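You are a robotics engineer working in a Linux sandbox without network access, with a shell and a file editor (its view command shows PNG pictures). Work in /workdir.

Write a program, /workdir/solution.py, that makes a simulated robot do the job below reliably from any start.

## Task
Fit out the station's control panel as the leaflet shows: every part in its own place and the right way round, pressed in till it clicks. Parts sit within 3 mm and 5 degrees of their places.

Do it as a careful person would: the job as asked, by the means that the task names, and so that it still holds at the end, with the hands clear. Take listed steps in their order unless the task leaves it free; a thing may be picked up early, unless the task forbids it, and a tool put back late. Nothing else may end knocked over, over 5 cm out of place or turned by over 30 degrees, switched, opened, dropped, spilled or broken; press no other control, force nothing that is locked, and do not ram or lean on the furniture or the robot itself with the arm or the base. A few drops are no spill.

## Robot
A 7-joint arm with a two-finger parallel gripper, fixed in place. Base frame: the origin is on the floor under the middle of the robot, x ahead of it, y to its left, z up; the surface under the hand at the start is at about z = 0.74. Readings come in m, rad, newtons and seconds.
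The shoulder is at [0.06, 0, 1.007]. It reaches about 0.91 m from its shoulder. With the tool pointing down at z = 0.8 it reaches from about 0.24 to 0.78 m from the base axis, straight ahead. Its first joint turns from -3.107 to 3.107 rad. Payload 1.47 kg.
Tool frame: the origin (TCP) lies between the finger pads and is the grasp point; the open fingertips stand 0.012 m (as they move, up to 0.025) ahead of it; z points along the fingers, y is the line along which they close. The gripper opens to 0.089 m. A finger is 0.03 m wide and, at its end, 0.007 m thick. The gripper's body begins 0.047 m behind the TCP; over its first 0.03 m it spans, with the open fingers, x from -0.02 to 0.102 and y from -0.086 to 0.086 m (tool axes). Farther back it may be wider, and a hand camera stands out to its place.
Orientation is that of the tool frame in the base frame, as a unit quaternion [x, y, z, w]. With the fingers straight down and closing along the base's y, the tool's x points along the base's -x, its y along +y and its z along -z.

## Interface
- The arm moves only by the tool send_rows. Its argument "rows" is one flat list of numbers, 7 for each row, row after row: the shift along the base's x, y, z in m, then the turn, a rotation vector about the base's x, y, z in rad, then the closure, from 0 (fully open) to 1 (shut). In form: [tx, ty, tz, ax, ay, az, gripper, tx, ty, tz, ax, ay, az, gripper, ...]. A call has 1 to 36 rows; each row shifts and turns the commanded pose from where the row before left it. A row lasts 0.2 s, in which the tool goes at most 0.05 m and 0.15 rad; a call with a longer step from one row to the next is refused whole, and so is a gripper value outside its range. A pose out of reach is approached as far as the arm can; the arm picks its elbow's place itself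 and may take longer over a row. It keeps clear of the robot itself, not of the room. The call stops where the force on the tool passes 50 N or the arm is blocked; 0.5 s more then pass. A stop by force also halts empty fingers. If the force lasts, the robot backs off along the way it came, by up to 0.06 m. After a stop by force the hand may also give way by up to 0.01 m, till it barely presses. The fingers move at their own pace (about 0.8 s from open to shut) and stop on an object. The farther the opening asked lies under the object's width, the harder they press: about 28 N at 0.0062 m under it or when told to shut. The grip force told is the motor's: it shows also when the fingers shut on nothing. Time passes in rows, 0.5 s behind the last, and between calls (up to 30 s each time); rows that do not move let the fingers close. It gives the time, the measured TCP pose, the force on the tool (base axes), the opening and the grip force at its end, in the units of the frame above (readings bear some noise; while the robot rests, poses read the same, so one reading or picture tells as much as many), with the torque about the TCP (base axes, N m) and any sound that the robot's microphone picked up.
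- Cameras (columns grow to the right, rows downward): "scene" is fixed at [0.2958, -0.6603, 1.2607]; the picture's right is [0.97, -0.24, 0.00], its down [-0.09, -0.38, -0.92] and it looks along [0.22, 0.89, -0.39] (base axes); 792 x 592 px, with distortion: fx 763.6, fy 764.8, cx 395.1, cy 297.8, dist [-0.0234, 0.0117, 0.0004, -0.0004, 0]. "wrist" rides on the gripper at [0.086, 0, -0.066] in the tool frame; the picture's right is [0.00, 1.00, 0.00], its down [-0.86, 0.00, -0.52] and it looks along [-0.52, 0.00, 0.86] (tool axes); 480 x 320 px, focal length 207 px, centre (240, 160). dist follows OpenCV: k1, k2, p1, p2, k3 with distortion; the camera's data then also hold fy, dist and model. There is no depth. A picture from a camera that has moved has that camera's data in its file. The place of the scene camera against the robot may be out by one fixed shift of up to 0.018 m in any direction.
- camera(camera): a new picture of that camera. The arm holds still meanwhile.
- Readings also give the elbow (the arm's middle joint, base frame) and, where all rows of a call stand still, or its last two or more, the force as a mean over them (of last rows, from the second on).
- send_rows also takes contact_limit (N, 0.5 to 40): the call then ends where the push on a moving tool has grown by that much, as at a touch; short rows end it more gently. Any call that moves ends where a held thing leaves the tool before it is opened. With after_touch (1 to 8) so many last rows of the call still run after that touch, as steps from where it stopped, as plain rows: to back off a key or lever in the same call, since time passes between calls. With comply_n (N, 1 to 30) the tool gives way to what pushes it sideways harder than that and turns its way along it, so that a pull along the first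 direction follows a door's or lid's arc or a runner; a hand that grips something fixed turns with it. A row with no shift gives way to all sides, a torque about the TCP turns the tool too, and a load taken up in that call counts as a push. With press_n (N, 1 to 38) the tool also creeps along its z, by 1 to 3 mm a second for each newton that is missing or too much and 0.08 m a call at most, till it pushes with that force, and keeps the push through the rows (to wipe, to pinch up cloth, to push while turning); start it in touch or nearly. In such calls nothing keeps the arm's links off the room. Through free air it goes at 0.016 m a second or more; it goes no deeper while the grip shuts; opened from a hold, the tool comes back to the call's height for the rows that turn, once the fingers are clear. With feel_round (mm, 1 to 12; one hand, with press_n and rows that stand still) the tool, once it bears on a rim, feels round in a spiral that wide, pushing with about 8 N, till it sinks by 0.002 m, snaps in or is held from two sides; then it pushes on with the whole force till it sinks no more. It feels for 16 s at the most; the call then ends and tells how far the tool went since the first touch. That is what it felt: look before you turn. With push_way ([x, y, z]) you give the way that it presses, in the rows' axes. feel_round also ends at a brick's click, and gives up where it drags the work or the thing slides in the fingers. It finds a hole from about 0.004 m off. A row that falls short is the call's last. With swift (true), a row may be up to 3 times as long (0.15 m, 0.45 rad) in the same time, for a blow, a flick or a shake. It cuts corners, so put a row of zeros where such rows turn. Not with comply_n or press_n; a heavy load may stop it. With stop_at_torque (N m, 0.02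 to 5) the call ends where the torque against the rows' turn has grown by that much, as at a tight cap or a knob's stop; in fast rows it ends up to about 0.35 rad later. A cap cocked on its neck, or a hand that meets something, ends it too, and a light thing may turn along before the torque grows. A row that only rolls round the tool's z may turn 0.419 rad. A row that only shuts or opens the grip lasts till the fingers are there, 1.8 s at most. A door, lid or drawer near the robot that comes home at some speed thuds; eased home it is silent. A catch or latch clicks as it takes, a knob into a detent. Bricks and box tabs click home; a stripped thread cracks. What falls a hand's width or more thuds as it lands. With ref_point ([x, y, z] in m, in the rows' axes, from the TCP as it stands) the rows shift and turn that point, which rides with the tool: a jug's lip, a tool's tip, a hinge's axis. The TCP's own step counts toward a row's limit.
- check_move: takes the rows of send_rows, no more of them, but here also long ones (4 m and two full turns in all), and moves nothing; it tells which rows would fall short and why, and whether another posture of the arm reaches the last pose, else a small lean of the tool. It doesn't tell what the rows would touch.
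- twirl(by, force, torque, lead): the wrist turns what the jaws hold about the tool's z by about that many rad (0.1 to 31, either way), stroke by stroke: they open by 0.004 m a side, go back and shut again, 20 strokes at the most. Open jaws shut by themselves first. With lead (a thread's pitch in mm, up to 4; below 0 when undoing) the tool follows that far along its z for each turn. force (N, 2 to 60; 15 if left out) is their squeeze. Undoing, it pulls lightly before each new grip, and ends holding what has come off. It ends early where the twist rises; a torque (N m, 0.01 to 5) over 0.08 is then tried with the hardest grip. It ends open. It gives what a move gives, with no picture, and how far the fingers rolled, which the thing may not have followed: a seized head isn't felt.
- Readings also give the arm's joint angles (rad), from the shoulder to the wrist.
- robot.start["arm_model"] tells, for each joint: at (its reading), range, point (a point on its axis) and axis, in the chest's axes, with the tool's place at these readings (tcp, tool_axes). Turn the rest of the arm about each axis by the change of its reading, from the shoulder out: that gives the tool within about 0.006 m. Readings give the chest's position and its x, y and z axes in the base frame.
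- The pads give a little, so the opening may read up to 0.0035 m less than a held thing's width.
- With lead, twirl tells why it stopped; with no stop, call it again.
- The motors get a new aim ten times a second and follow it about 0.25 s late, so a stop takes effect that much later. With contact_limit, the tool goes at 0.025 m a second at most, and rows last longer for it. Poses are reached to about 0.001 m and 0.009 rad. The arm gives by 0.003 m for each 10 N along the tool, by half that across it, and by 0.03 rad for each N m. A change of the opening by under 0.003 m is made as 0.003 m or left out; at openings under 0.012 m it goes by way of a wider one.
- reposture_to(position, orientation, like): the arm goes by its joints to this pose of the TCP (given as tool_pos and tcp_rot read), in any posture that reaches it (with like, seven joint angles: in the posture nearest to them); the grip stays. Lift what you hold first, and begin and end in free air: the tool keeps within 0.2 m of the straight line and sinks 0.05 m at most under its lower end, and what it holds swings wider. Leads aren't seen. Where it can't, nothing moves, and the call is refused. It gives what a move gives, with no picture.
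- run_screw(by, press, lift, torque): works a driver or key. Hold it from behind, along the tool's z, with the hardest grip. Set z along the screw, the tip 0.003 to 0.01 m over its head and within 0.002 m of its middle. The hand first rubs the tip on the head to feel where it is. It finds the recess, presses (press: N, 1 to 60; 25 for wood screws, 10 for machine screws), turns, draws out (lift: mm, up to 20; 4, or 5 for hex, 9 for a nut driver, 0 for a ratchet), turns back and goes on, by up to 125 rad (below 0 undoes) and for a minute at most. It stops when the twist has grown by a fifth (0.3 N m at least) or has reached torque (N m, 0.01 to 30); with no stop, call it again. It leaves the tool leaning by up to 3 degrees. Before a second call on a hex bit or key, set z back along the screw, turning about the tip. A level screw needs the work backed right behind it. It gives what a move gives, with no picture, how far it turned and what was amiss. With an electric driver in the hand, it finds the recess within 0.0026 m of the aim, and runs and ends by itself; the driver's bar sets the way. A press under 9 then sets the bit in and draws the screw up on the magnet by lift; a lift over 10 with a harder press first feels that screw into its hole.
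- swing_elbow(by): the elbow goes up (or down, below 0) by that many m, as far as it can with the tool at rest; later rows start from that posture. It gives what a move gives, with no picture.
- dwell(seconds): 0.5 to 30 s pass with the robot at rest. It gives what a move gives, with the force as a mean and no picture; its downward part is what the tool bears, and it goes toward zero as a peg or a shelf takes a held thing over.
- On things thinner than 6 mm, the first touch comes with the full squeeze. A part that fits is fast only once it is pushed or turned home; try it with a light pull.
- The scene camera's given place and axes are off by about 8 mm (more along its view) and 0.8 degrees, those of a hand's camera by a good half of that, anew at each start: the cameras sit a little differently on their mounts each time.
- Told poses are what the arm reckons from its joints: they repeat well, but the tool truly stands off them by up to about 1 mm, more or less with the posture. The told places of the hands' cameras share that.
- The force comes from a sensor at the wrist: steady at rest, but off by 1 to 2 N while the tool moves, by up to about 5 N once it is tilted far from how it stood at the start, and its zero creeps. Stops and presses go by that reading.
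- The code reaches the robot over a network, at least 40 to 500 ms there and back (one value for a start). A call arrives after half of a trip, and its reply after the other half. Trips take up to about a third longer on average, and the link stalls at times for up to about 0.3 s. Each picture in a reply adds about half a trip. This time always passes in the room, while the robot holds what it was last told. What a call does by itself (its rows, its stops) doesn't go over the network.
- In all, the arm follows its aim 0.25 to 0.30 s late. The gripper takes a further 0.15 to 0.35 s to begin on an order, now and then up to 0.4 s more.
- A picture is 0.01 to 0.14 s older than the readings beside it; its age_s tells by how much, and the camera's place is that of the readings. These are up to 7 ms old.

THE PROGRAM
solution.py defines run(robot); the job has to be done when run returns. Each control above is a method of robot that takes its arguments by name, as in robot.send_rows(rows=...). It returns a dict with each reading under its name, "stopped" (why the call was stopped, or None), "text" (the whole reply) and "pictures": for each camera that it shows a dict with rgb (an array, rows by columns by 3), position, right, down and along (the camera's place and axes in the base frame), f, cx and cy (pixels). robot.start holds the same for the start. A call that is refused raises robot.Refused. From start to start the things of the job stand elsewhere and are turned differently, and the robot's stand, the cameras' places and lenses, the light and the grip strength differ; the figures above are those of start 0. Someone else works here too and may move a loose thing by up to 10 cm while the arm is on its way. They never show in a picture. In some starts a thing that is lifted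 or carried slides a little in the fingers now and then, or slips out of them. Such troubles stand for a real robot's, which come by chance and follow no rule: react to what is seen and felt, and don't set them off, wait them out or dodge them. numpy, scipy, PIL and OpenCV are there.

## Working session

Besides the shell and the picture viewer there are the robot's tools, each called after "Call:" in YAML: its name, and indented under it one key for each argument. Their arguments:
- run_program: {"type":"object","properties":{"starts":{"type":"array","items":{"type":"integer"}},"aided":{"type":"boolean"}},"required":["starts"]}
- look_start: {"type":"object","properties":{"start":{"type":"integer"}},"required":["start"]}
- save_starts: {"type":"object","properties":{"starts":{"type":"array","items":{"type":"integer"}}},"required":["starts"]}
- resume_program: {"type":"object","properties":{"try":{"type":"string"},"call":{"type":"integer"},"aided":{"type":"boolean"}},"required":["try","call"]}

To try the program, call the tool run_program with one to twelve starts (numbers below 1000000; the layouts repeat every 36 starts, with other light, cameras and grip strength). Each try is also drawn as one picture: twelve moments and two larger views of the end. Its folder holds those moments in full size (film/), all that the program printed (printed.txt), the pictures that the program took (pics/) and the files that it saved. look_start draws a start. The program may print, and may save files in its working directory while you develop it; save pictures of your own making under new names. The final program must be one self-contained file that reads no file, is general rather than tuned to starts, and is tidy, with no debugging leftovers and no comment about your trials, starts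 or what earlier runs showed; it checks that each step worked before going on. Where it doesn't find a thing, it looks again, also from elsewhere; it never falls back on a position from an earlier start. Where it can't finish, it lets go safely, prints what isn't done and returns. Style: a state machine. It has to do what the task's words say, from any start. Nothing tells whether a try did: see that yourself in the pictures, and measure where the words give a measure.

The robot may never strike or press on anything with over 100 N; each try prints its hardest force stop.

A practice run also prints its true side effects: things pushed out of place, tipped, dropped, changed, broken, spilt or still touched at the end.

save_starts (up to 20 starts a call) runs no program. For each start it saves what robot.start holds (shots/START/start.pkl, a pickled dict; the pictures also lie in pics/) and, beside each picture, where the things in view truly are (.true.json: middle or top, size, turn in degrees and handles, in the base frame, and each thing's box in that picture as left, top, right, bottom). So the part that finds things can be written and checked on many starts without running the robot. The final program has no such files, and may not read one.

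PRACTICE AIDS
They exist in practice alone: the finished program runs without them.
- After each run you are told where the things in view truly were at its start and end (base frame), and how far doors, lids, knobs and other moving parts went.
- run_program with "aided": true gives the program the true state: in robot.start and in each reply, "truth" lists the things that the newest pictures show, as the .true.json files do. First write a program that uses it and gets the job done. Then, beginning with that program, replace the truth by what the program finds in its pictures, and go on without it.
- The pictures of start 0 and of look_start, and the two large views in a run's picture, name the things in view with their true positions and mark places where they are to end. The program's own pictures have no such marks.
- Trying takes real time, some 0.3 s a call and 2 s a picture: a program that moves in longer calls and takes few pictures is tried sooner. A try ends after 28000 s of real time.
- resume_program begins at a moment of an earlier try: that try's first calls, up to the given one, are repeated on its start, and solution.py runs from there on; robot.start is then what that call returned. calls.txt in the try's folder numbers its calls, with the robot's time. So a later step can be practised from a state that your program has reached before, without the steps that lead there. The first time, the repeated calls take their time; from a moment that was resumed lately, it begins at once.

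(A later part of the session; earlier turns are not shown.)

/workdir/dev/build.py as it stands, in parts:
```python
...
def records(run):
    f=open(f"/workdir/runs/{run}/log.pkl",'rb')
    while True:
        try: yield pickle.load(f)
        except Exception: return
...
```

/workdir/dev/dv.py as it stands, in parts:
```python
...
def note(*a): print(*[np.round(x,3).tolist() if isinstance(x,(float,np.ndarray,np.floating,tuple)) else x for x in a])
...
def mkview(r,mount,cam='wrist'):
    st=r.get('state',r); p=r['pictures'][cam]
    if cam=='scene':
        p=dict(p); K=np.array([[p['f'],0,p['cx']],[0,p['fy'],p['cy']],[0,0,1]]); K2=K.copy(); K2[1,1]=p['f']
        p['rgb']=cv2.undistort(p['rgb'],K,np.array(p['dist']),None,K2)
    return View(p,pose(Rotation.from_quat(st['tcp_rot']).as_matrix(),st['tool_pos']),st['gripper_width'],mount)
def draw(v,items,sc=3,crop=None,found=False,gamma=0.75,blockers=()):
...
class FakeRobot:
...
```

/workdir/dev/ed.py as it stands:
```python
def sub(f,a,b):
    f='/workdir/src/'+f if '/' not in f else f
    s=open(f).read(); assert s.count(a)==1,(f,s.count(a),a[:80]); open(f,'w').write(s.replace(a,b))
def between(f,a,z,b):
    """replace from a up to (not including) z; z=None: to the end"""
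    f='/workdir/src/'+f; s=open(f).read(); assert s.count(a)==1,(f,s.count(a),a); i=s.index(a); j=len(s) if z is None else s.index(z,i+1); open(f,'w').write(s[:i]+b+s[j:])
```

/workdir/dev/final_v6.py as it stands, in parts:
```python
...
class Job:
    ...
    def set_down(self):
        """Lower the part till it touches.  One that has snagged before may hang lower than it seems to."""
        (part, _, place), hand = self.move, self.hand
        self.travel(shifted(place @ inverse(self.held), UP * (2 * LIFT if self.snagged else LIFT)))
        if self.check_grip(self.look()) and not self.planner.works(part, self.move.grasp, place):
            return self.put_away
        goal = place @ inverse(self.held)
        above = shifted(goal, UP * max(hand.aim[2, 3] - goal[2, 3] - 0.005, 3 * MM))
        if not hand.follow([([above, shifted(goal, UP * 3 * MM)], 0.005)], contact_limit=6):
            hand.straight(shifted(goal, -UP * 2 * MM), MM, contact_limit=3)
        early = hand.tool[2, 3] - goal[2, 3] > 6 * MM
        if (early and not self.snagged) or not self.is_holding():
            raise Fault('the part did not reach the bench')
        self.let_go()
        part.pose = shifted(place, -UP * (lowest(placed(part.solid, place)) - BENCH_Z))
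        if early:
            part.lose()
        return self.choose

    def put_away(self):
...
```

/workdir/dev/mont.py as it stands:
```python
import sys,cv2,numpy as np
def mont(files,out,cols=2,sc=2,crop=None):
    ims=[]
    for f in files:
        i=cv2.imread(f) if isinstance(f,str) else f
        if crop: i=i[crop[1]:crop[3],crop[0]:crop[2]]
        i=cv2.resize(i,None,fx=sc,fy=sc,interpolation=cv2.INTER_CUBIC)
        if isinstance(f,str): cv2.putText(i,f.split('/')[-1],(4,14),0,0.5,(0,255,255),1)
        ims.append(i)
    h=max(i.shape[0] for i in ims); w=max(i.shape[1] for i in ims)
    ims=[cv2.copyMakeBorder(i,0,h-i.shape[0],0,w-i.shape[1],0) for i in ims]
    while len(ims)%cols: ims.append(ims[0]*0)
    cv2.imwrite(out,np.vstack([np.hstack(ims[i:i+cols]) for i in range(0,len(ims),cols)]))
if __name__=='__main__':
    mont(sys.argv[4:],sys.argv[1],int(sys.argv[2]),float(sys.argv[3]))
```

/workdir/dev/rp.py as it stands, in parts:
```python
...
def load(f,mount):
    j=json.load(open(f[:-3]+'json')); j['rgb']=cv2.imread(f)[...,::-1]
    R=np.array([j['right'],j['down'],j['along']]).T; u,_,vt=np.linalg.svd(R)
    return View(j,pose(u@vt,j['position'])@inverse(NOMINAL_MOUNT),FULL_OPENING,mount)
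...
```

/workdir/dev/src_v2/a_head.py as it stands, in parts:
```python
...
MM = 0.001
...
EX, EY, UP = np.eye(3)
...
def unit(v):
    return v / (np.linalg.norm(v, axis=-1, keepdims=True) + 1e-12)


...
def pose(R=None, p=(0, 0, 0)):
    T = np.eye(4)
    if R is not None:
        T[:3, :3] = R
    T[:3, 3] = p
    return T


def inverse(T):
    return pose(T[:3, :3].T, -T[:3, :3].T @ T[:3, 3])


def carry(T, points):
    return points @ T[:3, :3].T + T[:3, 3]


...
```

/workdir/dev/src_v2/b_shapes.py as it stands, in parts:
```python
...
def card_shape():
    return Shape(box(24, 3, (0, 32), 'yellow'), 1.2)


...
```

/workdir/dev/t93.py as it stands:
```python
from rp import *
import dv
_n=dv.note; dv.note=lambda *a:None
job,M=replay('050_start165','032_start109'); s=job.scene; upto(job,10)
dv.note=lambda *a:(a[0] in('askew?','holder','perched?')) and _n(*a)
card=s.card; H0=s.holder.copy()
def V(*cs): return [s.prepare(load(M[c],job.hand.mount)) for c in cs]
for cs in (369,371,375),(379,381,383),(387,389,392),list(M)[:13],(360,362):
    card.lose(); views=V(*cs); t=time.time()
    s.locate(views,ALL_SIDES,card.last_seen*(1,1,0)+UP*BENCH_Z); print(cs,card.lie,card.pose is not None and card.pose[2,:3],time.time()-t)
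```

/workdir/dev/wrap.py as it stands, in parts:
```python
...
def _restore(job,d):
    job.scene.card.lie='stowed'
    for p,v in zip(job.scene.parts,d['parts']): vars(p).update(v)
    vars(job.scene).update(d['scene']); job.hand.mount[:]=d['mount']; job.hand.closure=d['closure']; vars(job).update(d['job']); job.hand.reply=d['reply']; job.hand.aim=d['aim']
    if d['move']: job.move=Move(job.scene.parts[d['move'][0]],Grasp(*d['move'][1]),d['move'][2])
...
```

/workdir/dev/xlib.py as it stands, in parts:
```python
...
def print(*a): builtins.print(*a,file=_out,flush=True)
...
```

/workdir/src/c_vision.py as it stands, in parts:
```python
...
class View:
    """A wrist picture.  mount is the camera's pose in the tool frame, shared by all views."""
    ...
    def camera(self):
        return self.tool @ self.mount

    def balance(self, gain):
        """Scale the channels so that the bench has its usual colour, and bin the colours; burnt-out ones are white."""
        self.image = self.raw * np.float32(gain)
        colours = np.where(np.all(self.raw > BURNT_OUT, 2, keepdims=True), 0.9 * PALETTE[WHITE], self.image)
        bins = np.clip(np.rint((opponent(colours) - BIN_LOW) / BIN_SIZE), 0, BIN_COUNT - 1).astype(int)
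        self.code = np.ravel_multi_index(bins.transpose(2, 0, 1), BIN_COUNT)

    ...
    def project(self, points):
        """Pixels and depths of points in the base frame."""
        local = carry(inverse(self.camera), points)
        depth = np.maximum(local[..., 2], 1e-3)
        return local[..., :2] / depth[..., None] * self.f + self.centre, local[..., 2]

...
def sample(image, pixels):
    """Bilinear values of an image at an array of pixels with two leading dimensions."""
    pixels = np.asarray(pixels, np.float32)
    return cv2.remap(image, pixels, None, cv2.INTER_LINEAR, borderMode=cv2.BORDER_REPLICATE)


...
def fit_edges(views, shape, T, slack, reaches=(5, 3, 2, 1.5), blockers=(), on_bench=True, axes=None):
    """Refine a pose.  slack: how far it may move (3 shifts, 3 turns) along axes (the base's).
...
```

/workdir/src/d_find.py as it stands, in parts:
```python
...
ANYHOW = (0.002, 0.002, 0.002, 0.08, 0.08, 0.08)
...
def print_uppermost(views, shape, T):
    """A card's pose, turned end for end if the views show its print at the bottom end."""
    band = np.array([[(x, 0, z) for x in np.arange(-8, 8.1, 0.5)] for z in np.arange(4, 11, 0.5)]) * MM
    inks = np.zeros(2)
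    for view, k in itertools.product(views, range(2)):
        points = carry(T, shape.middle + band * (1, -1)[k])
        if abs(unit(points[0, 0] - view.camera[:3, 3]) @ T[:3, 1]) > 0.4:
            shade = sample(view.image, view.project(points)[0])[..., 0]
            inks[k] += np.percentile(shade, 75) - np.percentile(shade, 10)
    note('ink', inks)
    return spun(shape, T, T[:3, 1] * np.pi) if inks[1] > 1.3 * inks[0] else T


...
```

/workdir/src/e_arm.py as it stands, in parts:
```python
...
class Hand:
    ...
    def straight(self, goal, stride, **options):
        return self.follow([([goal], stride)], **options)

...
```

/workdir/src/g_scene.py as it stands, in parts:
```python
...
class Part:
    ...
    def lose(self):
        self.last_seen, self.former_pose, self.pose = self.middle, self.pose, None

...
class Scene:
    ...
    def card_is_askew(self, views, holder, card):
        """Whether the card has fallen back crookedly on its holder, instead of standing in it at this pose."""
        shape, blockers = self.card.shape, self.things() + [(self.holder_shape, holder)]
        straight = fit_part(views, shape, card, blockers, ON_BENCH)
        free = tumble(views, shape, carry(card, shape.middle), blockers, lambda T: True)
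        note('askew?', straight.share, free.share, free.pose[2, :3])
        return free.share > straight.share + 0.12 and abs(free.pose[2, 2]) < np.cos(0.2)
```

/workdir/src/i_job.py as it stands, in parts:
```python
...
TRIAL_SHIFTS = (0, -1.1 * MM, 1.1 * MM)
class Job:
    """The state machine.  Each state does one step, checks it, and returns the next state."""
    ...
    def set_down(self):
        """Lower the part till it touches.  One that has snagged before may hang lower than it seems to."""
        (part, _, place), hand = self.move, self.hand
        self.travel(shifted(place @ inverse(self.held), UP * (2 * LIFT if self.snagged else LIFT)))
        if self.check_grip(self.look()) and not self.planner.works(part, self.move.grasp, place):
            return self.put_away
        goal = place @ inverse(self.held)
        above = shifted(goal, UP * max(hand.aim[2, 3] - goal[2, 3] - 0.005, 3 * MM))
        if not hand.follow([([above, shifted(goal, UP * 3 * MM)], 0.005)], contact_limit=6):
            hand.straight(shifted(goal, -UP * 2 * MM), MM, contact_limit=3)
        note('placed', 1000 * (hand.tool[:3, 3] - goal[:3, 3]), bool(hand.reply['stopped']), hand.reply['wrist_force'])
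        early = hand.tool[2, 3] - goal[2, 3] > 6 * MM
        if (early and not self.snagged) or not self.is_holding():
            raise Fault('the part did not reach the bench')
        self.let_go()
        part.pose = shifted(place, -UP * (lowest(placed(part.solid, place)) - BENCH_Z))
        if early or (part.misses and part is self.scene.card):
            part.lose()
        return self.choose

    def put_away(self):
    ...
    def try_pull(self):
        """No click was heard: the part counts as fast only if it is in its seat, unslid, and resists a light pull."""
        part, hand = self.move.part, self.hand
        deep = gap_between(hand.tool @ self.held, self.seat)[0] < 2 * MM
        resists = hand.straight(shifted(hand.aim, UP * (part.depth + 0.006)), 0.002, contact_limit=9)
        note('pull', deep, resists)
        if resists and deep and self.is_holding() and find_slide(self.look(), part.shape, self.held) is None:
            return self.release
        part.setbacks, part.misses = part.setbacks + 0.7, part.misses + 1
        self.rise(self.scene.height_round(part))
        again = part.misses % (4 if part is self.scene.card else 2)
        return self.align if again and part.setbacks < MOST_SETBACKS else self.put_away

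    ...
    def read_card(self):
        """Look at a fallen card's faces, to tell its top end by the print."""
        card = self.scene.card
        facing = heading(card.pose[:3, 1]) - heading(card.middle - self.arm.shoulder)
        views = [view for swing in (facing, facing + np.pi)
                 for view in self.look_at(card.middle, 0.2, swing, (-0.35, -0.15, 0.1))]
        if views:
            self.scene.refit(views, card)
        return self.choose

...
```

View /workdir/runs/052_start165/film.png

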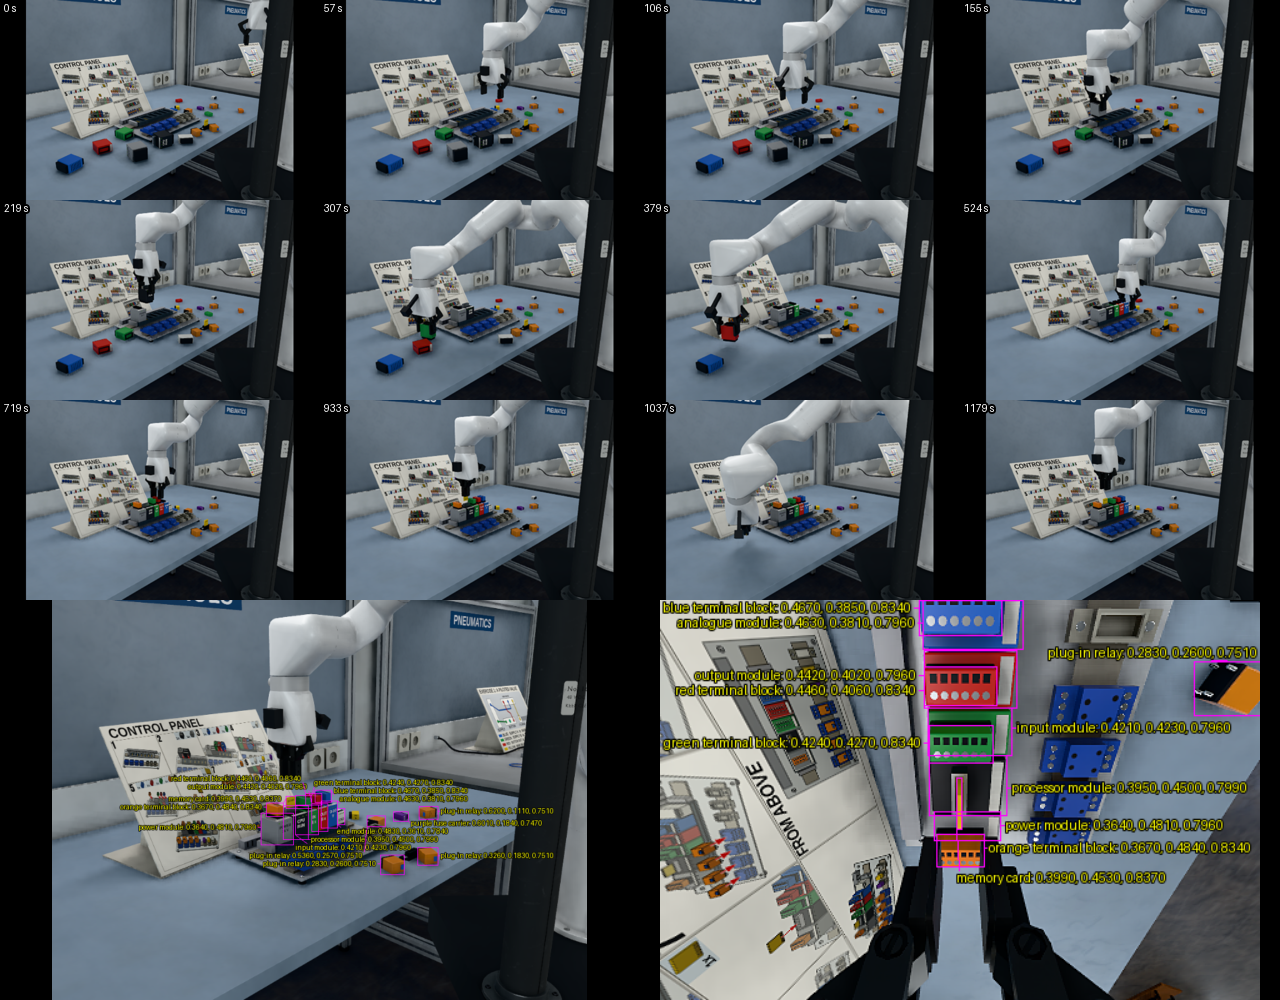

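```bash
cd /workdir; grep -v "ways" runs/052_start165/out.txt | cut -c1-190 | grep -v travel | tail -52; sed -n '/^def records/,$p' dev/dv.py | head -40; grep -n "def " dev/dv.py; cat dev/wrap.py
```

```text
    flat? memory card [0.212 0.61 0.74] [0 0 1] 2.71 0.86
    ink [0 0]
#518 read_card t=1108 real=683
    refit memory card flat [0.001 0.018] [0 0 1] 2.96 0.87
    ink [49.164 7.644]
#520 choose t=1113 real=686
#520 inspect t=1113 real=686
    move memory card flat [0 0 1] plug 3.14
    refit memory card flat [0.002 0.014] [0 0 1] 2.82 0.99
    ink [0 0]
#522 take t=1117 real=688
    down [-0.005 0.41 -0.143] 0.006113
    width 0.0028 0.003 25.10
#525 align t=1123 real=691
    grip 0.58 [-0.004 -0.204 -0.409] 0.45 [0.99 0.98 0.74] 
    seat [-0.418 0.806 -0.163] 0.55 off [1.545 0.1 22.927] [0.104 0.044 0.329]
    grip 0.43 [-0.022 -0.195 -0.168] 0.41 [0.98 0.89 0.8] 
    seat [-0.524 0.77 -0.188] 0.55 off [-0.079 0.297 14.151] [-0.046 0.105 -0.222]
#529 plug t=1133 real=702
    touch [-0.627 1.428 2.852] False
    press 10 [-0.922 3.785 1.656] [0.827 0.095 -0.116] [0.3 0 8.1] False
    press 18 [-0.968 7.072 -0.237] [1.339 0.059 -0.116] [0.1 0.1 18.6] False
    press 27 [-1.012 7.756 -0.336] [1.401 0.208 -0.116] [-2.9 -3.4 28.1] False
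    press 36 [-1.134 8.039 -0.426] [1.867 0.278 -0.222] [-3.2 -4.2 35.9] False
    eased [-1.09 5.884 -0.136] [1.357 0.314 -0.116] [3.4 5 5.9]
#536 try_pull t=1145 real=712
    pull False None
#538 align t=1149 real=715
    grip 0.15 [-0.018 -0.058 0.094] 0.45 [0.92 0.81 0.79] 
    seat [-0.298 0.855 -0.125] 0.54 off [1.401 -0.814 22.589] [-0.195 0.167 0.028]
    grip 0.57 [0.025 -0.292 0.078] 0.12 [0.93 0.59 0.64] 
    seat [-0.354 0.729 -0.136] 0.55 off [-0.417 -0.616 14.4] [-0.195 0.166 -0.001]
#542 plug t=1152 real=720
    touch [0.625 -0.289 13.1] False
    press 10 [-0.046 2.342 12.303] [0.721 0.05 -0.151] [-0.4 0.7 9.1] False
    press 18 [0.079 5.252 10.41] [1.295 0.163 -0.151] [-0.3 0.1 18.3] False
    press 27 [0.126 5.789 10.213] [1.444 0.101 -0.151] [-1.4 -1.5 25.6] False
    eased [0.6 2.375 10.403] [0.765 -0.056 -0.151] [1.1 2.2 6.1]
#548 try_pull t=1161 real=728
    pull False None
#550 align t=1166 real=731
    grip 0.16 [-0.013 -0.07 -0.017] 0.63 [0.99 0.82 0.86] 
    seat [-0.559 0.855 -0.158] 0.78 off [0.724 -0.2 22.221] [-0.002 0.003 -0.096]
    grip 0.19 [-0.028 -0.083 0.031] 0.73 [0.96 0.78 0.76] 
    seat [-0.359 0.755 -0.267] 0.76 off [-0.055 0.435 14.33] [-0.001 0.002 -0.111]
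#554 plug t=1169 real=736
    touch [0.053 0.091 4.53] False
    press 10 [-0.415 0.774 -0.769] [0.167 0.195 -0.111] [-2.6 -1.6 7.5] True
    eased [-0.58 0.817 -0.869] [0.316 0.133 -0.111] [-0.5 0 4.1]
#558 release t=1176 real=741
    verify 2.97
#561 choose t=1179 real=743
4:def note(*a): print(*[np.round(x,3).tolist() if isinstance(x,(float,np.ndarray,np.floating,tuple)) else x for x in a])
7:def mkview(r,mount,cam='wrist'):
13:def draw(v,items,sc=3,crop=None,found=False,gamma=0.75,blockers=()):
25:def fit_dims(groups,shape,iters=(3,2,2,1.5,1.5),free_mount=None,on_bench=True):
58:_W=open('/workdir/dev/wrap.py').read(); exec(_W[_W.index('def _restore'):_W.index('def mark')])
59:def mark(*a): pass
61:def recs(run):
66:    def __init__(s,st): s.start=st
67:def at(run,n,kind='pic'):
73:def tool_of(r): return pose(Rotation.from_quat(r['tcp_rot']).as_matrix(),r['tool_pos'])
75:def recal(run):


# ================= development harness
import pickle as _pk, time as _tm, traceback as _tb, base64 as _b64
_out=open('out.txt','w'); _log=open('log.pkl','wb'); _N=[_FIRST]; _T0=_tm.time(); _CLK=[0]
def _f(x):
    if isinstance(x,(float,np.floating)): return f'{x:.4g}' if abs(x)<0.1 else f'{x:.2f}'
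    if isinstance(x,(tuple,list,np.ndarray)): return '['+' '.join(_f(y) if not isinstance(y,(float,np.floating)) else f'{round(float(y),3):g}' for y in x)+']'
    return str(x)
def note(*a): print('   ',*map(_f,a),file=_out,flush=True)
def _snap(job):
    s=job.scene; P=s.parts
    return dict(parts=[{k:v for k,v in vars(p).items() if k not in('shape','host','solid','seat','depth','name','colour')} for p in P],
        scene={k:getattr(s,k) for k in('panel','leaflet','holder','bench','gain','shunned')},mount=job.hand.mount.copy(),closure=job.hand.closure,aim=job.hand.aim,
        job={k:v for k,v in vars(job).items() if k not in('hand','arm','scene','planner','views','move')},
        move=job.move and (P.index(job.move.part),tuple(job.move.grasp),job.move.place),reply={k:v for k,v in job.hand.reply.items() if k not in('pictures','truth')})
def _restore(job,d):
    job.scene.card.lie='stowed'
    for p,v in zip(job.scene.parts,d['parts']): vars(p).update(v)
    vars(job.scene).update(d['scene']); job.hand.mount[:]=d['mount']; job.hand.closure=d['closure']; vars(job).update(d['job']); job.hand.reply=d['reply']; job.hand.aim=d['aim']
    if d['move']: job.move=Move(job.scene.parts[d['move'][0]],Grasp(*d['move'][1]),d['move'][2])
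def mark(job,state):
    _NOW[:]=job,state.__name__
    print(f'#{_N[0]} {state.__name__} t={_CLK[0]:.0f} real={_tm.time()-_T0:.0f}',file=_out,flush=True)
    _pk.dump(('state',_N[0],state.__name__,_snap(job)),_log); _log.flush()
    if _STOP and state.__name__=='choose' and sum(p.fitted for p in job.scene.parts)>=_STOP: raise SystemExit
    if _SEED==77 and state.__name__=='choose':
        n=sum(p.fitted for p in job.scene.parts)
        if n in(6,18) and n not in _SHOOK:
            _SHOOK.append(n)
            for p in job.scene.parts:
                if p.fitted: job.scene.shake(p.middle)
_SHOOK=[]; _NOW=[None,None]; _follow=Hand.follow
def _follow_or_drop(self,legs,**o):
    job,state=_NOW; k=job.move and job.scene.parts.index(job.move.part)
    if job.held is not None and state=='align' and k in _DROPS and not o and len(legs)>1 and len(legs[-2][0])>3:
        chain=legs[-2][0]; rng=np.random.default_rng([k,_SEED,int(1e4*abs(job.scene.panel[0,3]))])
        at=np.array([carry(inverse(job.scene.panel)@T@job.held,job.move.part.shape.middle) for T in chain])
        over=np.flatnonzero((np.abs(at[:,0])<0.165)&(np.abs(at[:,1])<0.115)) if _DROPS[k]=='p' else np.arange(1,3)
        n=max(1,rng.choice(over))
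        if _DROPS.pop(k)=='p' and rng.random()>_CHANCE: return _follow(self,legs,**o)
        _follow(self,legs[:-2]+[(chain[:n],0.035)])
        self.set_opening(job.move.grasp.width+0.01); self.send([np.r_[0,0,0,rng.normal(0,0.04,3).clip(-.08,.08)]]*3)
        note('TEST DROP',job.move.part.name,at[n-1]); raise Fault('test drop')
    return _follow(self,legs,**o)
Hand.follow=_follow_or_drop
class _Rob:
    def __init__(s,r): s.r=r; s.start=r.start; s.Refused=r.Refused; s.job=None
    def __getattr__(s,name):
        def f(**k):
            _N[0]+=1; r=getattr(s.r,name)(**k); _CLK[0]=r.get('clock',_CLK[0])
            if name=='camera':
                _pk.dump(('pic',_N[0],r['pictures'],_snap(s.job),r.get('truth')),_log); _log.flush()
            else: _pk.dump(('call',_N[0],name,k,{a:b for a,b in r.items() if a not in('pictures','truth')}),_log)
            if r.get('heard') and r['heard']!='snap': note('SOUND',r['heard'])
            return r
        return f
def run(robot):
    rob=_Rob(robot); snap=_RESUME and _pk.loads(_b64.b64decode(_RESUME))
    if snap: rob.start=snap['start']
    _pk.dump(('start',0,{k:v for k,v in rob.start.items() if k!='pictures'}),_log)
    job=rob.job=Job(rob); state='find_panel'
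    if snap: _restore(job,snap); state=snap['state']
    try: job.run(getattr(job,state))
    except SystemExit: pass
    except Exception: print(_tb.format_exc(),file=_out,flush=True); raise
    finally: _log.flush()
```

```bash
cd /workdir; sed -n 58,75p dev/dv.py; cat > dev/t94.py <<'E'
from dv import *
from dv import _restore
run='052_start165'; R=list(records(run)); job=Job(FakeRobot(R[0][2])); ims=[]
states=[r for r in R if r[0]=='state']
for a,b in (384,386),(478,482),(499,501),(518,520):
    after=[r for r in states if r[1]==b][0]; _restore(job,after[3]); T=job.scene.card.pose; sh=job.scene.card.shape
    for r in R:
        if r[0]=='pic' and a<r[1]<=b:
            p=r[2]['wrist']; st=r[3]['reply']
            v=View(p,pose(Rotation.from_quat(st['tcp_rot']).as_matrix(),st['tool_pos']),st['gripper_width'],job.hand.mount)
            c=v.project(carry(T,sh.middle))[0]
            im=cv2.resize(np.ascontiguousarray(v.raw.astype(np.uint8)[...,::-1]),None,fx=6,fy=6,interpolation=cv2.INTER_CUBIC)
            for k in (1,-1):
                q=v.project(carry(T,sh.middle+k*np.array([(-8,0,4),(8,0,4),(8,0,10.5),(-8,0,10.5)])*MM))[0]
                cv2.polylines(im,[np.int32((q+.5)*6)],True,(0,0,255) if k>0 else (255,0,0),1)
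            im=cv2.getRectSubPix(im,(280,280),tuple(float(x) for x in (c+.5)*6)); cv2.putText(im,str(r[1]),(5,20),0,0.7,(0,255,255),2); ims.append(im)
cv2.imwrite('v/a.png',np.hstack(ims))
E
rm -f v/a.png; python dev/t94.py
```

```text
_W=open('/workdir/dev/wrap.py').read(); exec(_W[_W.index('def _restore'):_W.index('def mark')])
def mark(*a): pass
_RC={}
def recs(run):
    if run not in _RC: _RC[run]=list(records(run))
    return _RC[run]
class FakeRobot:
    class Refused(Exception): pass
    def __init__(s,st): s.start=st
def at(run,n,kind='pic'):
    """job and view at picture n (or job at state n)"""
    R=recs(run); job=Job(FakeRobot(R[0][2])); r=[r for r in R if r[0]==kind and r[1]<=n][-1]; _restore(job,r[3])
    if run[:3]<='011': job.hand.mount[:],job.scene.panel=recal(run)
    if kind!='pic': return job
    v=View(r[2]['wrist'],job.hand.tool,job.hand.opening,job.hand.mount); job.scene.prepare(v); return job,v
def tool_of(r): return pose(Rotation.from_quat(r['tcp_rot']).as_matrix(),r['tool_pos'])
_CAL={}
def recal(run):
```

View /workdir/v/a.png

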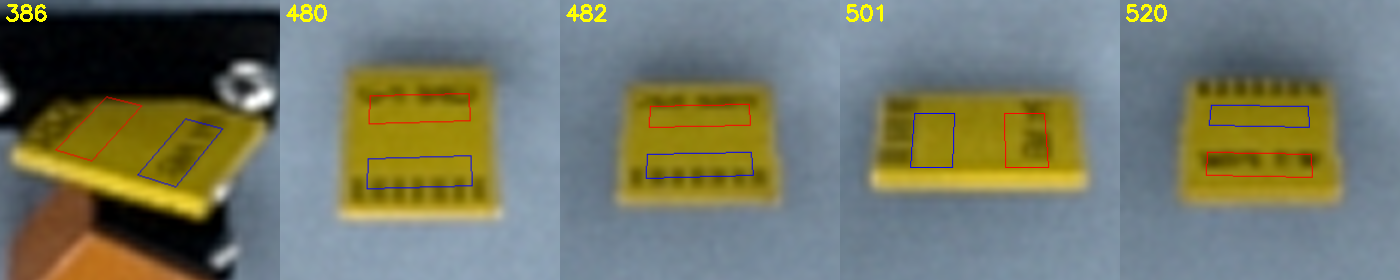

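```bash
cd /workdir; cat > dev/t95.py <<'E'
from dv import *
from dv import _restore
import dv
dv.note=lambda *a:None
out=[]
for f in sorted(glob.glob('runs/*/out.txt')):
    if 'read_card' not in open(f,errors='ignore').read(): continue
    run=f.split('/')[1]; R=list(records(run)); job=Job(FakeRobot(R[0][2]))
    states=[r for r in R if r[0]=='state']
    for s0,s1 in zip(states,states[1:]):
        if s0[2]!='read_card': continue
        _restore(job,s1[3]); T=job.scene.card.pose
        if T is None: continue
        for r in R:
            if r[0]=='pic' and s0[1]<r[1]<=s1[1]:
                st=r[3]['reply']
                out.append((run,r[1],r[2]['wrist'],pose(Rotation.from_quat(st['tcp_rot']).as_matrix(),st['tool_pos']),st['gripper_width'],job.hand.mount.copy(),T.copy(),job.scene.gain.copy()))
pickle.dump(out,open('dev/cards.pkl','wb')); print(len(out))
E
python dev/t95.py; cat > dev/t96.py <<'E'
from dv import *
sh=card_shape(); ims=[]
for run,n,p,tool,op,mount,T,gain in pickle.load(open('dev/cards.pkl','rb')):
    v=View(p,tool,op,mount); v.balance(gain); col=[]
    S,share=fit_edges([v],sh,T,ANYHOW,(4,2.5,1.5))
    txt=[]
    for P in T,S:
        side=np.sign(carry(inverse(P),v.camera[:3,3])[1])
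        grid=np.array([[(x,1.5*side,z) for x in np.arange(-14,14.1,.5)] for z in np.arange(18,-18.1,-.5)])*MM
        face=sample(v.image,v.project(carry(P,sh.middle+grid))[0])
        col.append(cv2.resize(np.clip(face,0,255).astype(np.uint8)[...,::-1],None,fx=2,fy=2,interpolation=cv2.INTER_CUBIC))
    shade=face[...,0]; band=[shade[16:27,12:45],shade[46:57,12:45]]
    ink=[round(float(np.mean(np.percentile(b,80,axis=0)-b.min(0))),1) for b in band]
    ink2=[round(float(np.percentile(b,75)-np.percentile(b,10)),1) for b in band]
    print(len(ims),run,n,'facing %.2f share %.2f'%(abs(unit(carry(T,sh.middle)-v.camera[:3,3])@T[:3,1]),share),ink,ink2)
    im=np.vstack(col); cv2.putText(im,str(len(ims)),(2,14),0,0.5,(0,0,255),1); ims.append(im)
while len(ims)%12: ims.append(ims[0]*0)
cv2.imwrite('v/a.png',np.vstack([np.hstack(ims[i:i+12]) for i in range(0,len(ims),12)]))
E
rm -f v/a.png; python dev/t96.py
```

```text
18
0 021_start40 512 facing 0.74 share 0.98 [27.6, 2.5] [31.9, 2.3]
1 021_start40 519 facing 0.74 share 0.89 [32.5, 12.5] [38.8, 11.3]
2 021_start43 493 facing 0.75 share 0.98 [44.9, 3.6] [52.9, 4.2]
3 021_start43 500 facing 0.75 share 0.94 [46.3, 5.0] [53.0, 6.3]
4 021_start47 547 facing 0.97 share 0.91 [37.1, 16.8] [41.2, 14.8]
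5 021_start47 549 facing 0.27 share 0.97 [12.1, 11.3] [16.0, 9.5]
6 021_start49 490 facing 0.67 share 0.92 [47.1, 12.5] [46.5, 14.4]
7 021_start49 492 facing 0.68 share 0.96 [52.8, 22.8] [57.9, 14.8]
8 021_start54 480 facing 0.68 share 0.81 [16.0, 9.3] [23.5, 7.9]
9 021_start56 575 facing 0.73 share 0.97 [66.0, 3.3] [73.6, 3.8]
10 021_start56 577 facing 0.72 share 0.97 [54.2, 14.2] [59.5, 9.7]
11 024_start78 401 facing 0.74 share 0.63 [37.0, 4.6] [30.4, 28.7]
12 038_start143 541 facing 0.31 share 0.91 [17.6, 16.9] [24.4, 13.4]
13 052_start165 386 facing 0.59 share 0.75 [25.6, 26.1] [66.3, 27.5]
14 052_start165 480 facing 0.68 share 0.95 [41.3, 12.1] [44.9, 6.4]
15 052_start165 482 facing 0.52 share 0.93 [35.3, 6.8] [37.0, 5.2]
16 052_start165 501 facing 0.52 share 0.99 [34.9, 12.4] [38.5, 13.8]
17 052_start165 520 facing 0.52 share 0.91 [30.0, 7.3] [42.0, 6.8]
```

View /workdir/v/a.png

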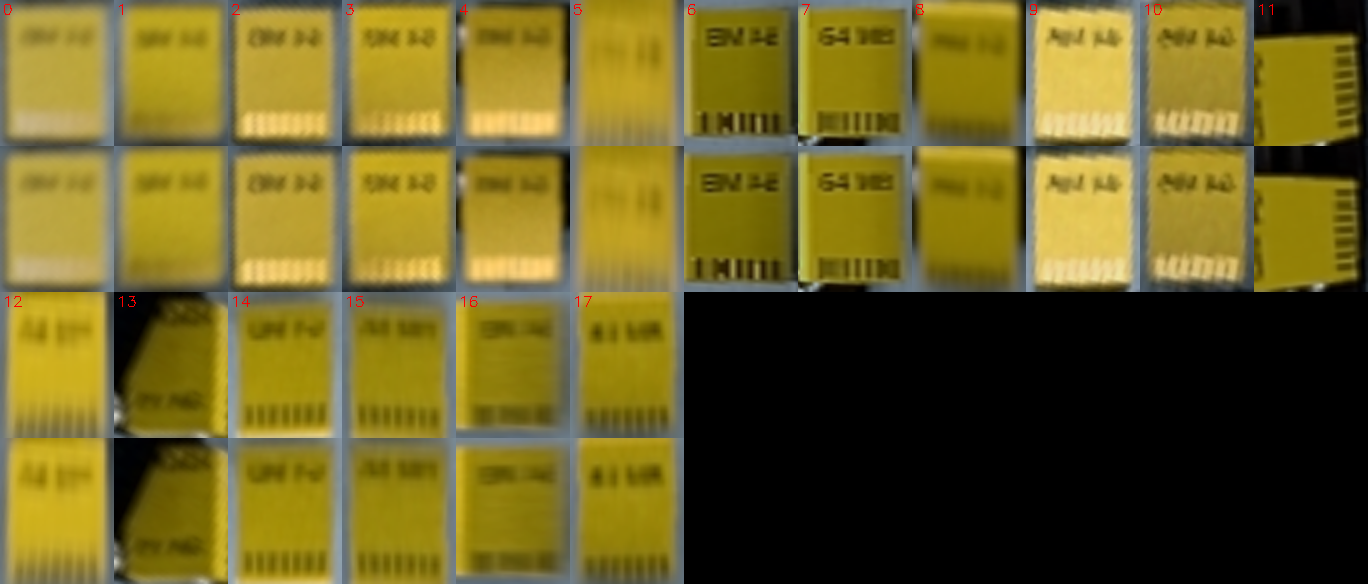

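```bash
cd /workdir; python - <<'E'
import sys; sys.path.insert(0,'dev')
from ed import sub,between
between('d_find.py',"    band = np.array([[(x, 0, z)","    note('ink'",'''    band = np.array([[(x, 0, z) for x in np.arange(-8, 8.1, 0.5)] for z in np.arange(5, 10.1, 0.5)]) * MM
    inks = np.zeros(2)
    for view in views:
        facing = unit(view.camera[:3, 3] - carry(T, shape.middle)) @ T[:3, 1]
        if abs(facing) > 0.4:
            seen_at = fit_edges([view], shape, T, ANYHOW, (4, 2.5, 1.5))[0]
            face = shape.middle + np.sign(facing) * EY * shape.size / 2
            for k, end in enumerate((band, -band)):
                shade = sample(view.image, view.project(carry(seen_at, face + end))[0])[..., 0]
                inks[k] += np.percentile(shade, 75) - np.percentile(shade, 10)
''')
sub('g_scene.py','free.share > straight.share + 0.12 and','free.share > straight.share and')
sub('i_job.py','(4 if part is self.scene.card else 2)','(len(TRIAL_SHIFTS) if part is self.scene.card else 2)')
sub('i_job.py','''        if early or (part.misses and part is self.scene.card):
            part.lose()
        return self.choose
''','''        if early:
            part.lose()
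        return self.read_card if part is self.scene.card and not early else self.choose
''')
sub('i_job.py','''"""Look at a fallen card's faces, to tell its top end by the print."""''','''"""Look at the faces of a card that is out of its holder, to tell its top end by the print."""''')
E
cat > dev/t97.py <<'E'
from dv import *
sh=card_shape()
for run,n,p,tool,op,mount,T,gain in pickle.load(open('dev/cards.pkl','rb')):
    v=View(p,tool,op,mount); v.balance(gain); print(run,n,end=' '); print_uppermost([v],sh,T)
E
python dev/t97.py; python dev/t93.py; python dev/mkres.py 050_start165 367 10 11 369 371 375 >/dev/null
```

```text
021_start40 512 ink [31.875, 2.342]
021_start40 519 ink [38.788, 11.276]
021_start43 493 ink [52.938, 4.2]
021_start43 500 ink [53.015, 6.273]
021_start47 547 ink [41.155, 14.789]
021_start47 549 ink [0.0, 0.0]
021_start49 490 ink [46.454, 14.436]
021_start49 492 ink [57.921, 14.832]
021_start54 480 ink [23.501, 7.874]
021_start56 575 ink [73.628, 3.793]
021_start56 577 ink [59.457, 9.696]
024_start78 401 ink [30.375, 28.655]
038_start143 541 ink [0.0, 0.0]
052_start165 386 ink [66.259, 27.494]
052_start165 480 ink [44.886, 6.45]
052_start165 482 ink [37.016, 5.185]
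052_start165 501 ink [38.529, 13.753]
052_start165 520 ink [41.978, 6.848]
holder [0.351, 0.208, 0.74] 0.581 [1.758, 0.002] [2.377, 0.0]
askew? 0.538 0.726 [-0.867, -0.249, 0.432]
perched? memory card [0.355, 0.206, 0.758] [0.355, 0.208, 0.762] [0.877, -0.233, -0.42] 2.917 0.722 True
(369, 371, 375) perched [ 0.877  -0.2328 -0.4203] 5.174831390380859
holder [0.351, 0.209, 0.74] 0.581 [1.71, 0.002] [2.317, 0.0]
askew? 0.568 0.744 [-0.881, -0.22, 0.418]
perched? memory card [0.353, 0.206, 0.758] [0.355, 0.208, 0.761] [0.896, -0.211, -0.39] 2.966 0.711 True
(379, 381, 383) perched [ 0.8963 -0.2106 -0.3903] 7.552113056182861
holder [0.351, 0.208, 0.74] 0.576 [1.754, 0.002] [2.353, 0.0]
askew? 0.551 0.744 [-0.882, -0.209, 0.423]
perched? memory card [0.353, 0.206, 0.758] [0.355, 0.208, 0.761] [0.881, -0.21, -0.423] 2.973 0.748 True
(387, 389, 392) perched [ 0.8813 -0.2103 -0.4232] 5.88408637046814
holder [0.351, 0.208, 0.741] 0.605 [2.631, 0.003] [2.171, 0.001]
askew? 0.733 0.743 [-0.004, 0.013, 1.0]
[4, 6, 13, 15, 17, 19, 21, 23, 25, 27, 29, 31, 38] stowed [-0.0006  0.0066  1.    ] 2.842397928237915
holder [0.351, 0.207, 0.741] 0.619 [2.593, 0.003] [2.274, 0.001]
askew? 0.823 0.878 [0.015, -0.045, 0.999]
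(360, 362) stowed [-0.0015  0.0088  1.    ] 1.3712289333343506
```

Call:
resume_program:
  try: "050_start165"
  call: 367

```text
start 165: the program ran to its end; ended at 1153 s after 174 calls; force stops 0; side effects: none; picture: runs/053_start165/film.png
truly, at the start (base frame, m): power module middle [0.11, 0.473, 0.761], turned -152.0 degrees; processor module middle [0.197, 0.392, 0.761], turned -58.0 degrees; input module middle [0.27, 0.528, 0.754], turned 52.0 degrees; output module middle [0.164, 0.591, 0.754], turned 35.0 degrees; analogue module middle [0.052, 0.664, 0.754], turned 147.0 degrees; end module middle [0.215, 0.308, 0.752], turned -176.0 degrees; orange terminal block middle [0.549, -0.002, 0.748], turned -101.0 degrees; green terminal block middle [0.504, 0.166, 0.748], turned 123.0 degrees; red terminal block middle [0.74, 0.277, 0.748], turned -156.0 degrees; blue terminal block middle [0.565, 0.324, 0.748], turned 143.0 degrees; memory card middle [0.35, 0.209, 0.76], turned -45.0 degrees; plug-in relay middle [0.283, 0.26, 0.751], turned -152.0 degrees; plug-in relay middle [0.326, 0.183, 0.751], turned -169.0 degrees; plug-in relay middle [0.536, 0.257, 0.751], turned -39.0 degrees; plug-in relay middle [0.62, 0.111, 0.751], turned 117.0 degrees; purple fuse carrier middle [0.601, 0.184, 0.747], turned -55.0 degrees
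truly, at the end (base frame, m): power module middle [0.364, 0.481, 0.796], turned -45.0 degrees; processor module middle [0.395, 0.45, 0.799], turned -45.0 degrees; input module middle [0.421, 0.423, 0.796], turned -45.0 degrees; output module middle [0.442, 0.402, 0.796], turned -45.0 degrees; analogue module middle [0.463, 0.381, 0.796], turned -45.0 degrees; end module middle [0.483, 0.361, 0.784], turned -45.0 degrees; orange terminal block middle [0.367, 0.484, 0.834], turned -45.0 degrees; green terminal block middle [0.424, 0.427, 0.834], turned -45.0 degrees; red terminal block middle [0.446, 0.406, 0.834], turned -45.0 degrees; blue terminal block middle [0.467, 0.385, 0.834], turned -45.0 degrees; memory card middle [0.398, 0.453, 0.837], turned 135.0 degrees; plug-in relay middle [0.283, 0.26, 0.751], turned -152.0 degrees; plug-in relay middle [0.326, 0.183, 0.751], turned -169.0 degrees; plug-in relay middle [0.536, 0.257, 0.751], turned -39.0 degrees; plug-in relay middle [0.62, 0.111, 0.751], turned 117.0 degrees; purple fuse carrier middle [0.601, 0.184, 0.747], turned -55.0 degrees
```

```bash
cd /workdir; grep -v "ways" runs/053_start165/out.txt | cut -c1-150 | grep -v -e travel -e "flat? " -e width -e "down " -e "seat " | head -150
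```

```text
#367 search t=0 real=1
    refit relay 2 flat [0.002 0.003] [1 0 0] 2.42 0.82
    refit relay 4 flat [0.001 0.001] [1 0 0] 2.70 0.86
    holder [0.35 0.209 0.74] 0.60 [1.726 0.002] [2.13 0]
    askew? 0.54 0.74 [0.87 -0.251 -0.425]
    perched? memory card [0.353 0.206 0.758] [0.354 0.209 0.762] [0.897 -0.231 -0.376] 2.92 0.72 True
    ink [0 0]
#374 read_card t=807 real=15
    refit memory card perched [0.002 0.115] [1 0 0] 2.95 0.90
    ink [65.052 27.03]
#376 choose t=818 real=19
#376 inspect t=818 real=21
    move memory card perched [1 0 0] [1 0 0] 1.37
    refit memory card perched [0.001 0.081] [1 0 0] 2.97 0.65
    ink [0 0]
#378 take t=824 real=24
    grip 0.12 [0.018 -0.038 0.001] -0.25 [0.9 0.64 0.59] 
    placed [0.67 0.37 0.49] True [-0.2 0 0.7]
#387 read_card t=844 real=38
    refit memory card flat [0 0.006] [1 0 0] 2.83 0.93
    ink [0 0]
#389 choose t=848 real=40
#389 inspect t=848 real=41
    move memory card flat [1 0 0] [0 0 1] 2.14
    refit memory card flat [0.002 0.002] [1 0 0] 2.92 0.96
    ink [0 0]
#391 take t=853 real=44
    grip 0.07328 [-0.017 -0.033 -0.03] 0.004396 [0.93 0 0] 
    placed [0.579 0.515 -1.701] False [0.3 0.1 0.4]
#400 read_card t=874 real=59
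    refit memory card flat [0.001 0.006] [0 0 1] 2.84 0.94
    ink [0 0]
#402 choose t=878 real=62
#402 inspect t=878 real=62
    move memory card flat [0 0 1] plug 3.14
    refit memory card flat [0.001 0] [0 0 1] 2.81 0.98
    ink [0 0]
#404 take t=883 real=65
#407 align t=889 real=68
    grip 0.47 [-0.009 -0.024 -0.46] 0.94 [0.99 0.92 0.78] 
    grip 1.00 [-0.027 -0.067 -0.919] 0.0716 [0.95 0.89 0.77] 
#411 plug t=895 real=75
    touch [-0.084 0.796 9.918] False
    press 10 [-0.141 1.485 9.819] [0.3 -0.033 0.124] [-1.2 -2 10.5] False
    press 18 [0.084 1.892 9.72] [0.555 -0.051 0.124] [-2.2 -3.1 17.5] False
    eased [-0.079 -0.528 6.218] [0.256 0.073 0.123] [1.1 2.5 -0.3]
#416 try_pull t=903 real=82
    pull False None
#418 align t=907 real=85
    grip 0.47 [-0.005 -0.018 -0.464] 0.91 [0.99 0.97 0.76] 
    grip 0.76 [-0.021 -0.101 -0.693] 0.86 [0.96 0.82 0.75] 
#422 plug t=910 real=90
    touch [-1.329 0.24 9.606] False
    press 10 [-1.145 1.471 9.505] [0.24 -0.183 0.039] [-1 -2 10.2] False
    press 18 [-0.75 0.01 -0.494] [0.178 -0.332 -0.067] [0.7 -0.2 3.7] False
    press 27 [-0.859 0.854 -0.694] [0.452 -0.095 -0.067] [-2.7 -3.5 24.9] False
    press 36 [-0.838 1.088 -0.788] [1.131 0.062 0.04] [-2.8 -4 35.1] False
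    eased [-0.658 -1.442 -0.195] [0.408 0.011 -0.067] [2.4 3.1 6.9]
#429 try_pull t=921 real=99
    pull True None
#431 align t=926 real=103
    grip 0.54 [0.005 -0.264 -0.161] 0.83 [0.96 0.95 0.53] 
    grip 0.49 [0.001 -0.237 -0.129] 0.84 [0.98 0.78 0.75] 
#435 plug t=929 real=108
    touch [0.399 -0.431 12.853] False
    press 10 [0.586 2.678 11.355] [0.676 0.249 0.048] [-0.1 0.5 9.7] False
    press 18 [0.196 5.292 10.362] [1.231 0.107 0.049] [-0.4 -0.2 18.6] False
    press 27 [0.266 6.211 10.462] [1.231 0.107 0.049] [-3 -3.7 27.8] False
    eased [0.418 2.066 10.055] [0.614 0.099 0.154] [1.3 1.5 5.6]
#441 try_pull t=938 real=116
    pull False None
#443 put_away t=942 real=119
    grip 0.11 [0.062 -0.051 -0.026] 0.06565 [0.82 0.68 0.56] 
    placed [-0.504 -0.233 -0.56] True [-0.2 0.2 0.3]
#449 read_card t=958 real=132
    refit memory card flat [0.001 0.006] [0 0 1] 2.97 0.93
    ink [10.35 47.322]
#451 choose t=961 real=134
#451 inspect t=961 real=135
    move memory card flat [-0 -0 -1] [1 0 0] 1.66
    refit memory card flat [0.001 0.002] [-0 -0 -1] 2.75 0.97
    ink [0 0]
#453 take t=966 real=138
    grip 0.29 [-0.042 -0.061 0.268] -0.08905 [0.99 0.91 0.86] 
    placed [0.079 -0.071 -1.519] False [-0.1 -0.5 1.2]
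#462 read_card t=985 real=152
    refit memory card flat [0 0.009] [1 0 0] 2.96 0.90
    ink [36.619 12.216]
#464 choose t=990 real=154
#464 inspect t=990 real=155
    move memory card flat [1 0 0] [0 0 1] 2.14
    refit memory card flat [0.001 0.017] [1 0 0] 2.74 0.95
    ink [0 0]
#466 take t=994 real=157
    grip 0.29 [0.016 -0.045 -0.139] 0.37 [0.98 0.81 0] 
    placed [-0.141 0.25 -1.145] False [-0.2 -0.3 2.6]
#475 read_card t=1013 real=169
    refit memory card flat [0.001 0.001] [0 0 1] 2.95 0.89
    ink [31.322 5.564]
#477 choose t=1018 real=172
#477 inspect t=1018 real=172
    move memory card flat [0 0 1] plug 3.14
    refit memory card flat [0.001 0.007] [0 0 1] 2.76 0.99
    ink [0 0]
#479 take t=1022 real=175
#482 align t=1029 real=178
    FAULT Fault('stopped in row 20: the held thing left the tool; the commanded pose is now the measured one')
#484 recover t=1035 real=184
#486 search t=1038 real=186
    holder [0.349 0.209 0.74] 0.48 [0.908 0.001] [-2.766 -0.001]
    perched? memory card [0.324 0.514 0.776] [0.322 0.511 0.777] [-0 -0.002 1] 2.93 0.92 True
    ink [0 0]
#493 read_card t=1050 real=196
    refit memory card perched [0.001 0.073] [0 0 1] 2.92 0.96
    ink [126.833 121.508]
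#502 choose t=1067 real=205
#502 press_home t=1067 real=205
    poke terminal block of the power module [0.431 0.697 -0.951] stopped in row 11: the force on the tool changed by as much as was asked; the command
    poked 15 [0.831 1.097 -0.951] [-2.5 -3.6 14.5] None
    poked 30 [1.531 1.497 -0.751] [-3.2 -4.6 29.2] None
    poked 15 [0.631 0.197 -0.851] [-0.6 -0.3 15.2] None
    poked 4 [-0.869 -0.903 -0.851] [1.6 1.5 3.5] None
#509 choose t=1084 real=216
#509 inspect t=1084 real=218
    move memory card perched [0 0 1] [0 0 1] 1.02
    refit memory card perched [0.001 0.054] [0 0 1] 2.99 0.88
    ink [39.607 12.309]
#512 take t=1094 real=223
    grip 0.87 [0.016 0 -0.587] 0.20 [0.9 0.78 0.36] 
    placed [-0.04 0.27 0.31] True [-0.3 0.1 1]
#521 read_card t=1113 real=236
    refit memory card flat [0.001 0.089] [0 0 1] 2.90 0.84
    ink [77.875 17.736]
#525 choose t=1125 real=243
#525 inspect t=1125 real=244
    move memory card flat [0 0 1] plug 3.14
    refit memory card flat [0 0.031] [0 0 1] 2.95 0.98
    ink [0 0]
#527 take t=1130 real=246
#530 align t=1136 real=250
    grip 0.55 [0.014 0.013 -0.542] -0.06475 [0.99 0.98 0.74] 
    grip 0.58 [-0.009 -0.047 -0.534] 0.04259 [0.95 0.82 0.73] 
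#534 plug t=1144 real=257
    touch [-0.169 0.429 5.089] False
    press 10 [-0.179 0.608 0.389] [-0.318 0.057 0.037] [-3.1 -2.4 8] True
    eased [-0.165 0.518 0.188] [-0.063 0.038 0.038] [-0.7 1.1 3.3]
#538 release t=1150 real=263
    verify 2.94
#541 choose t=1153 real=266
```

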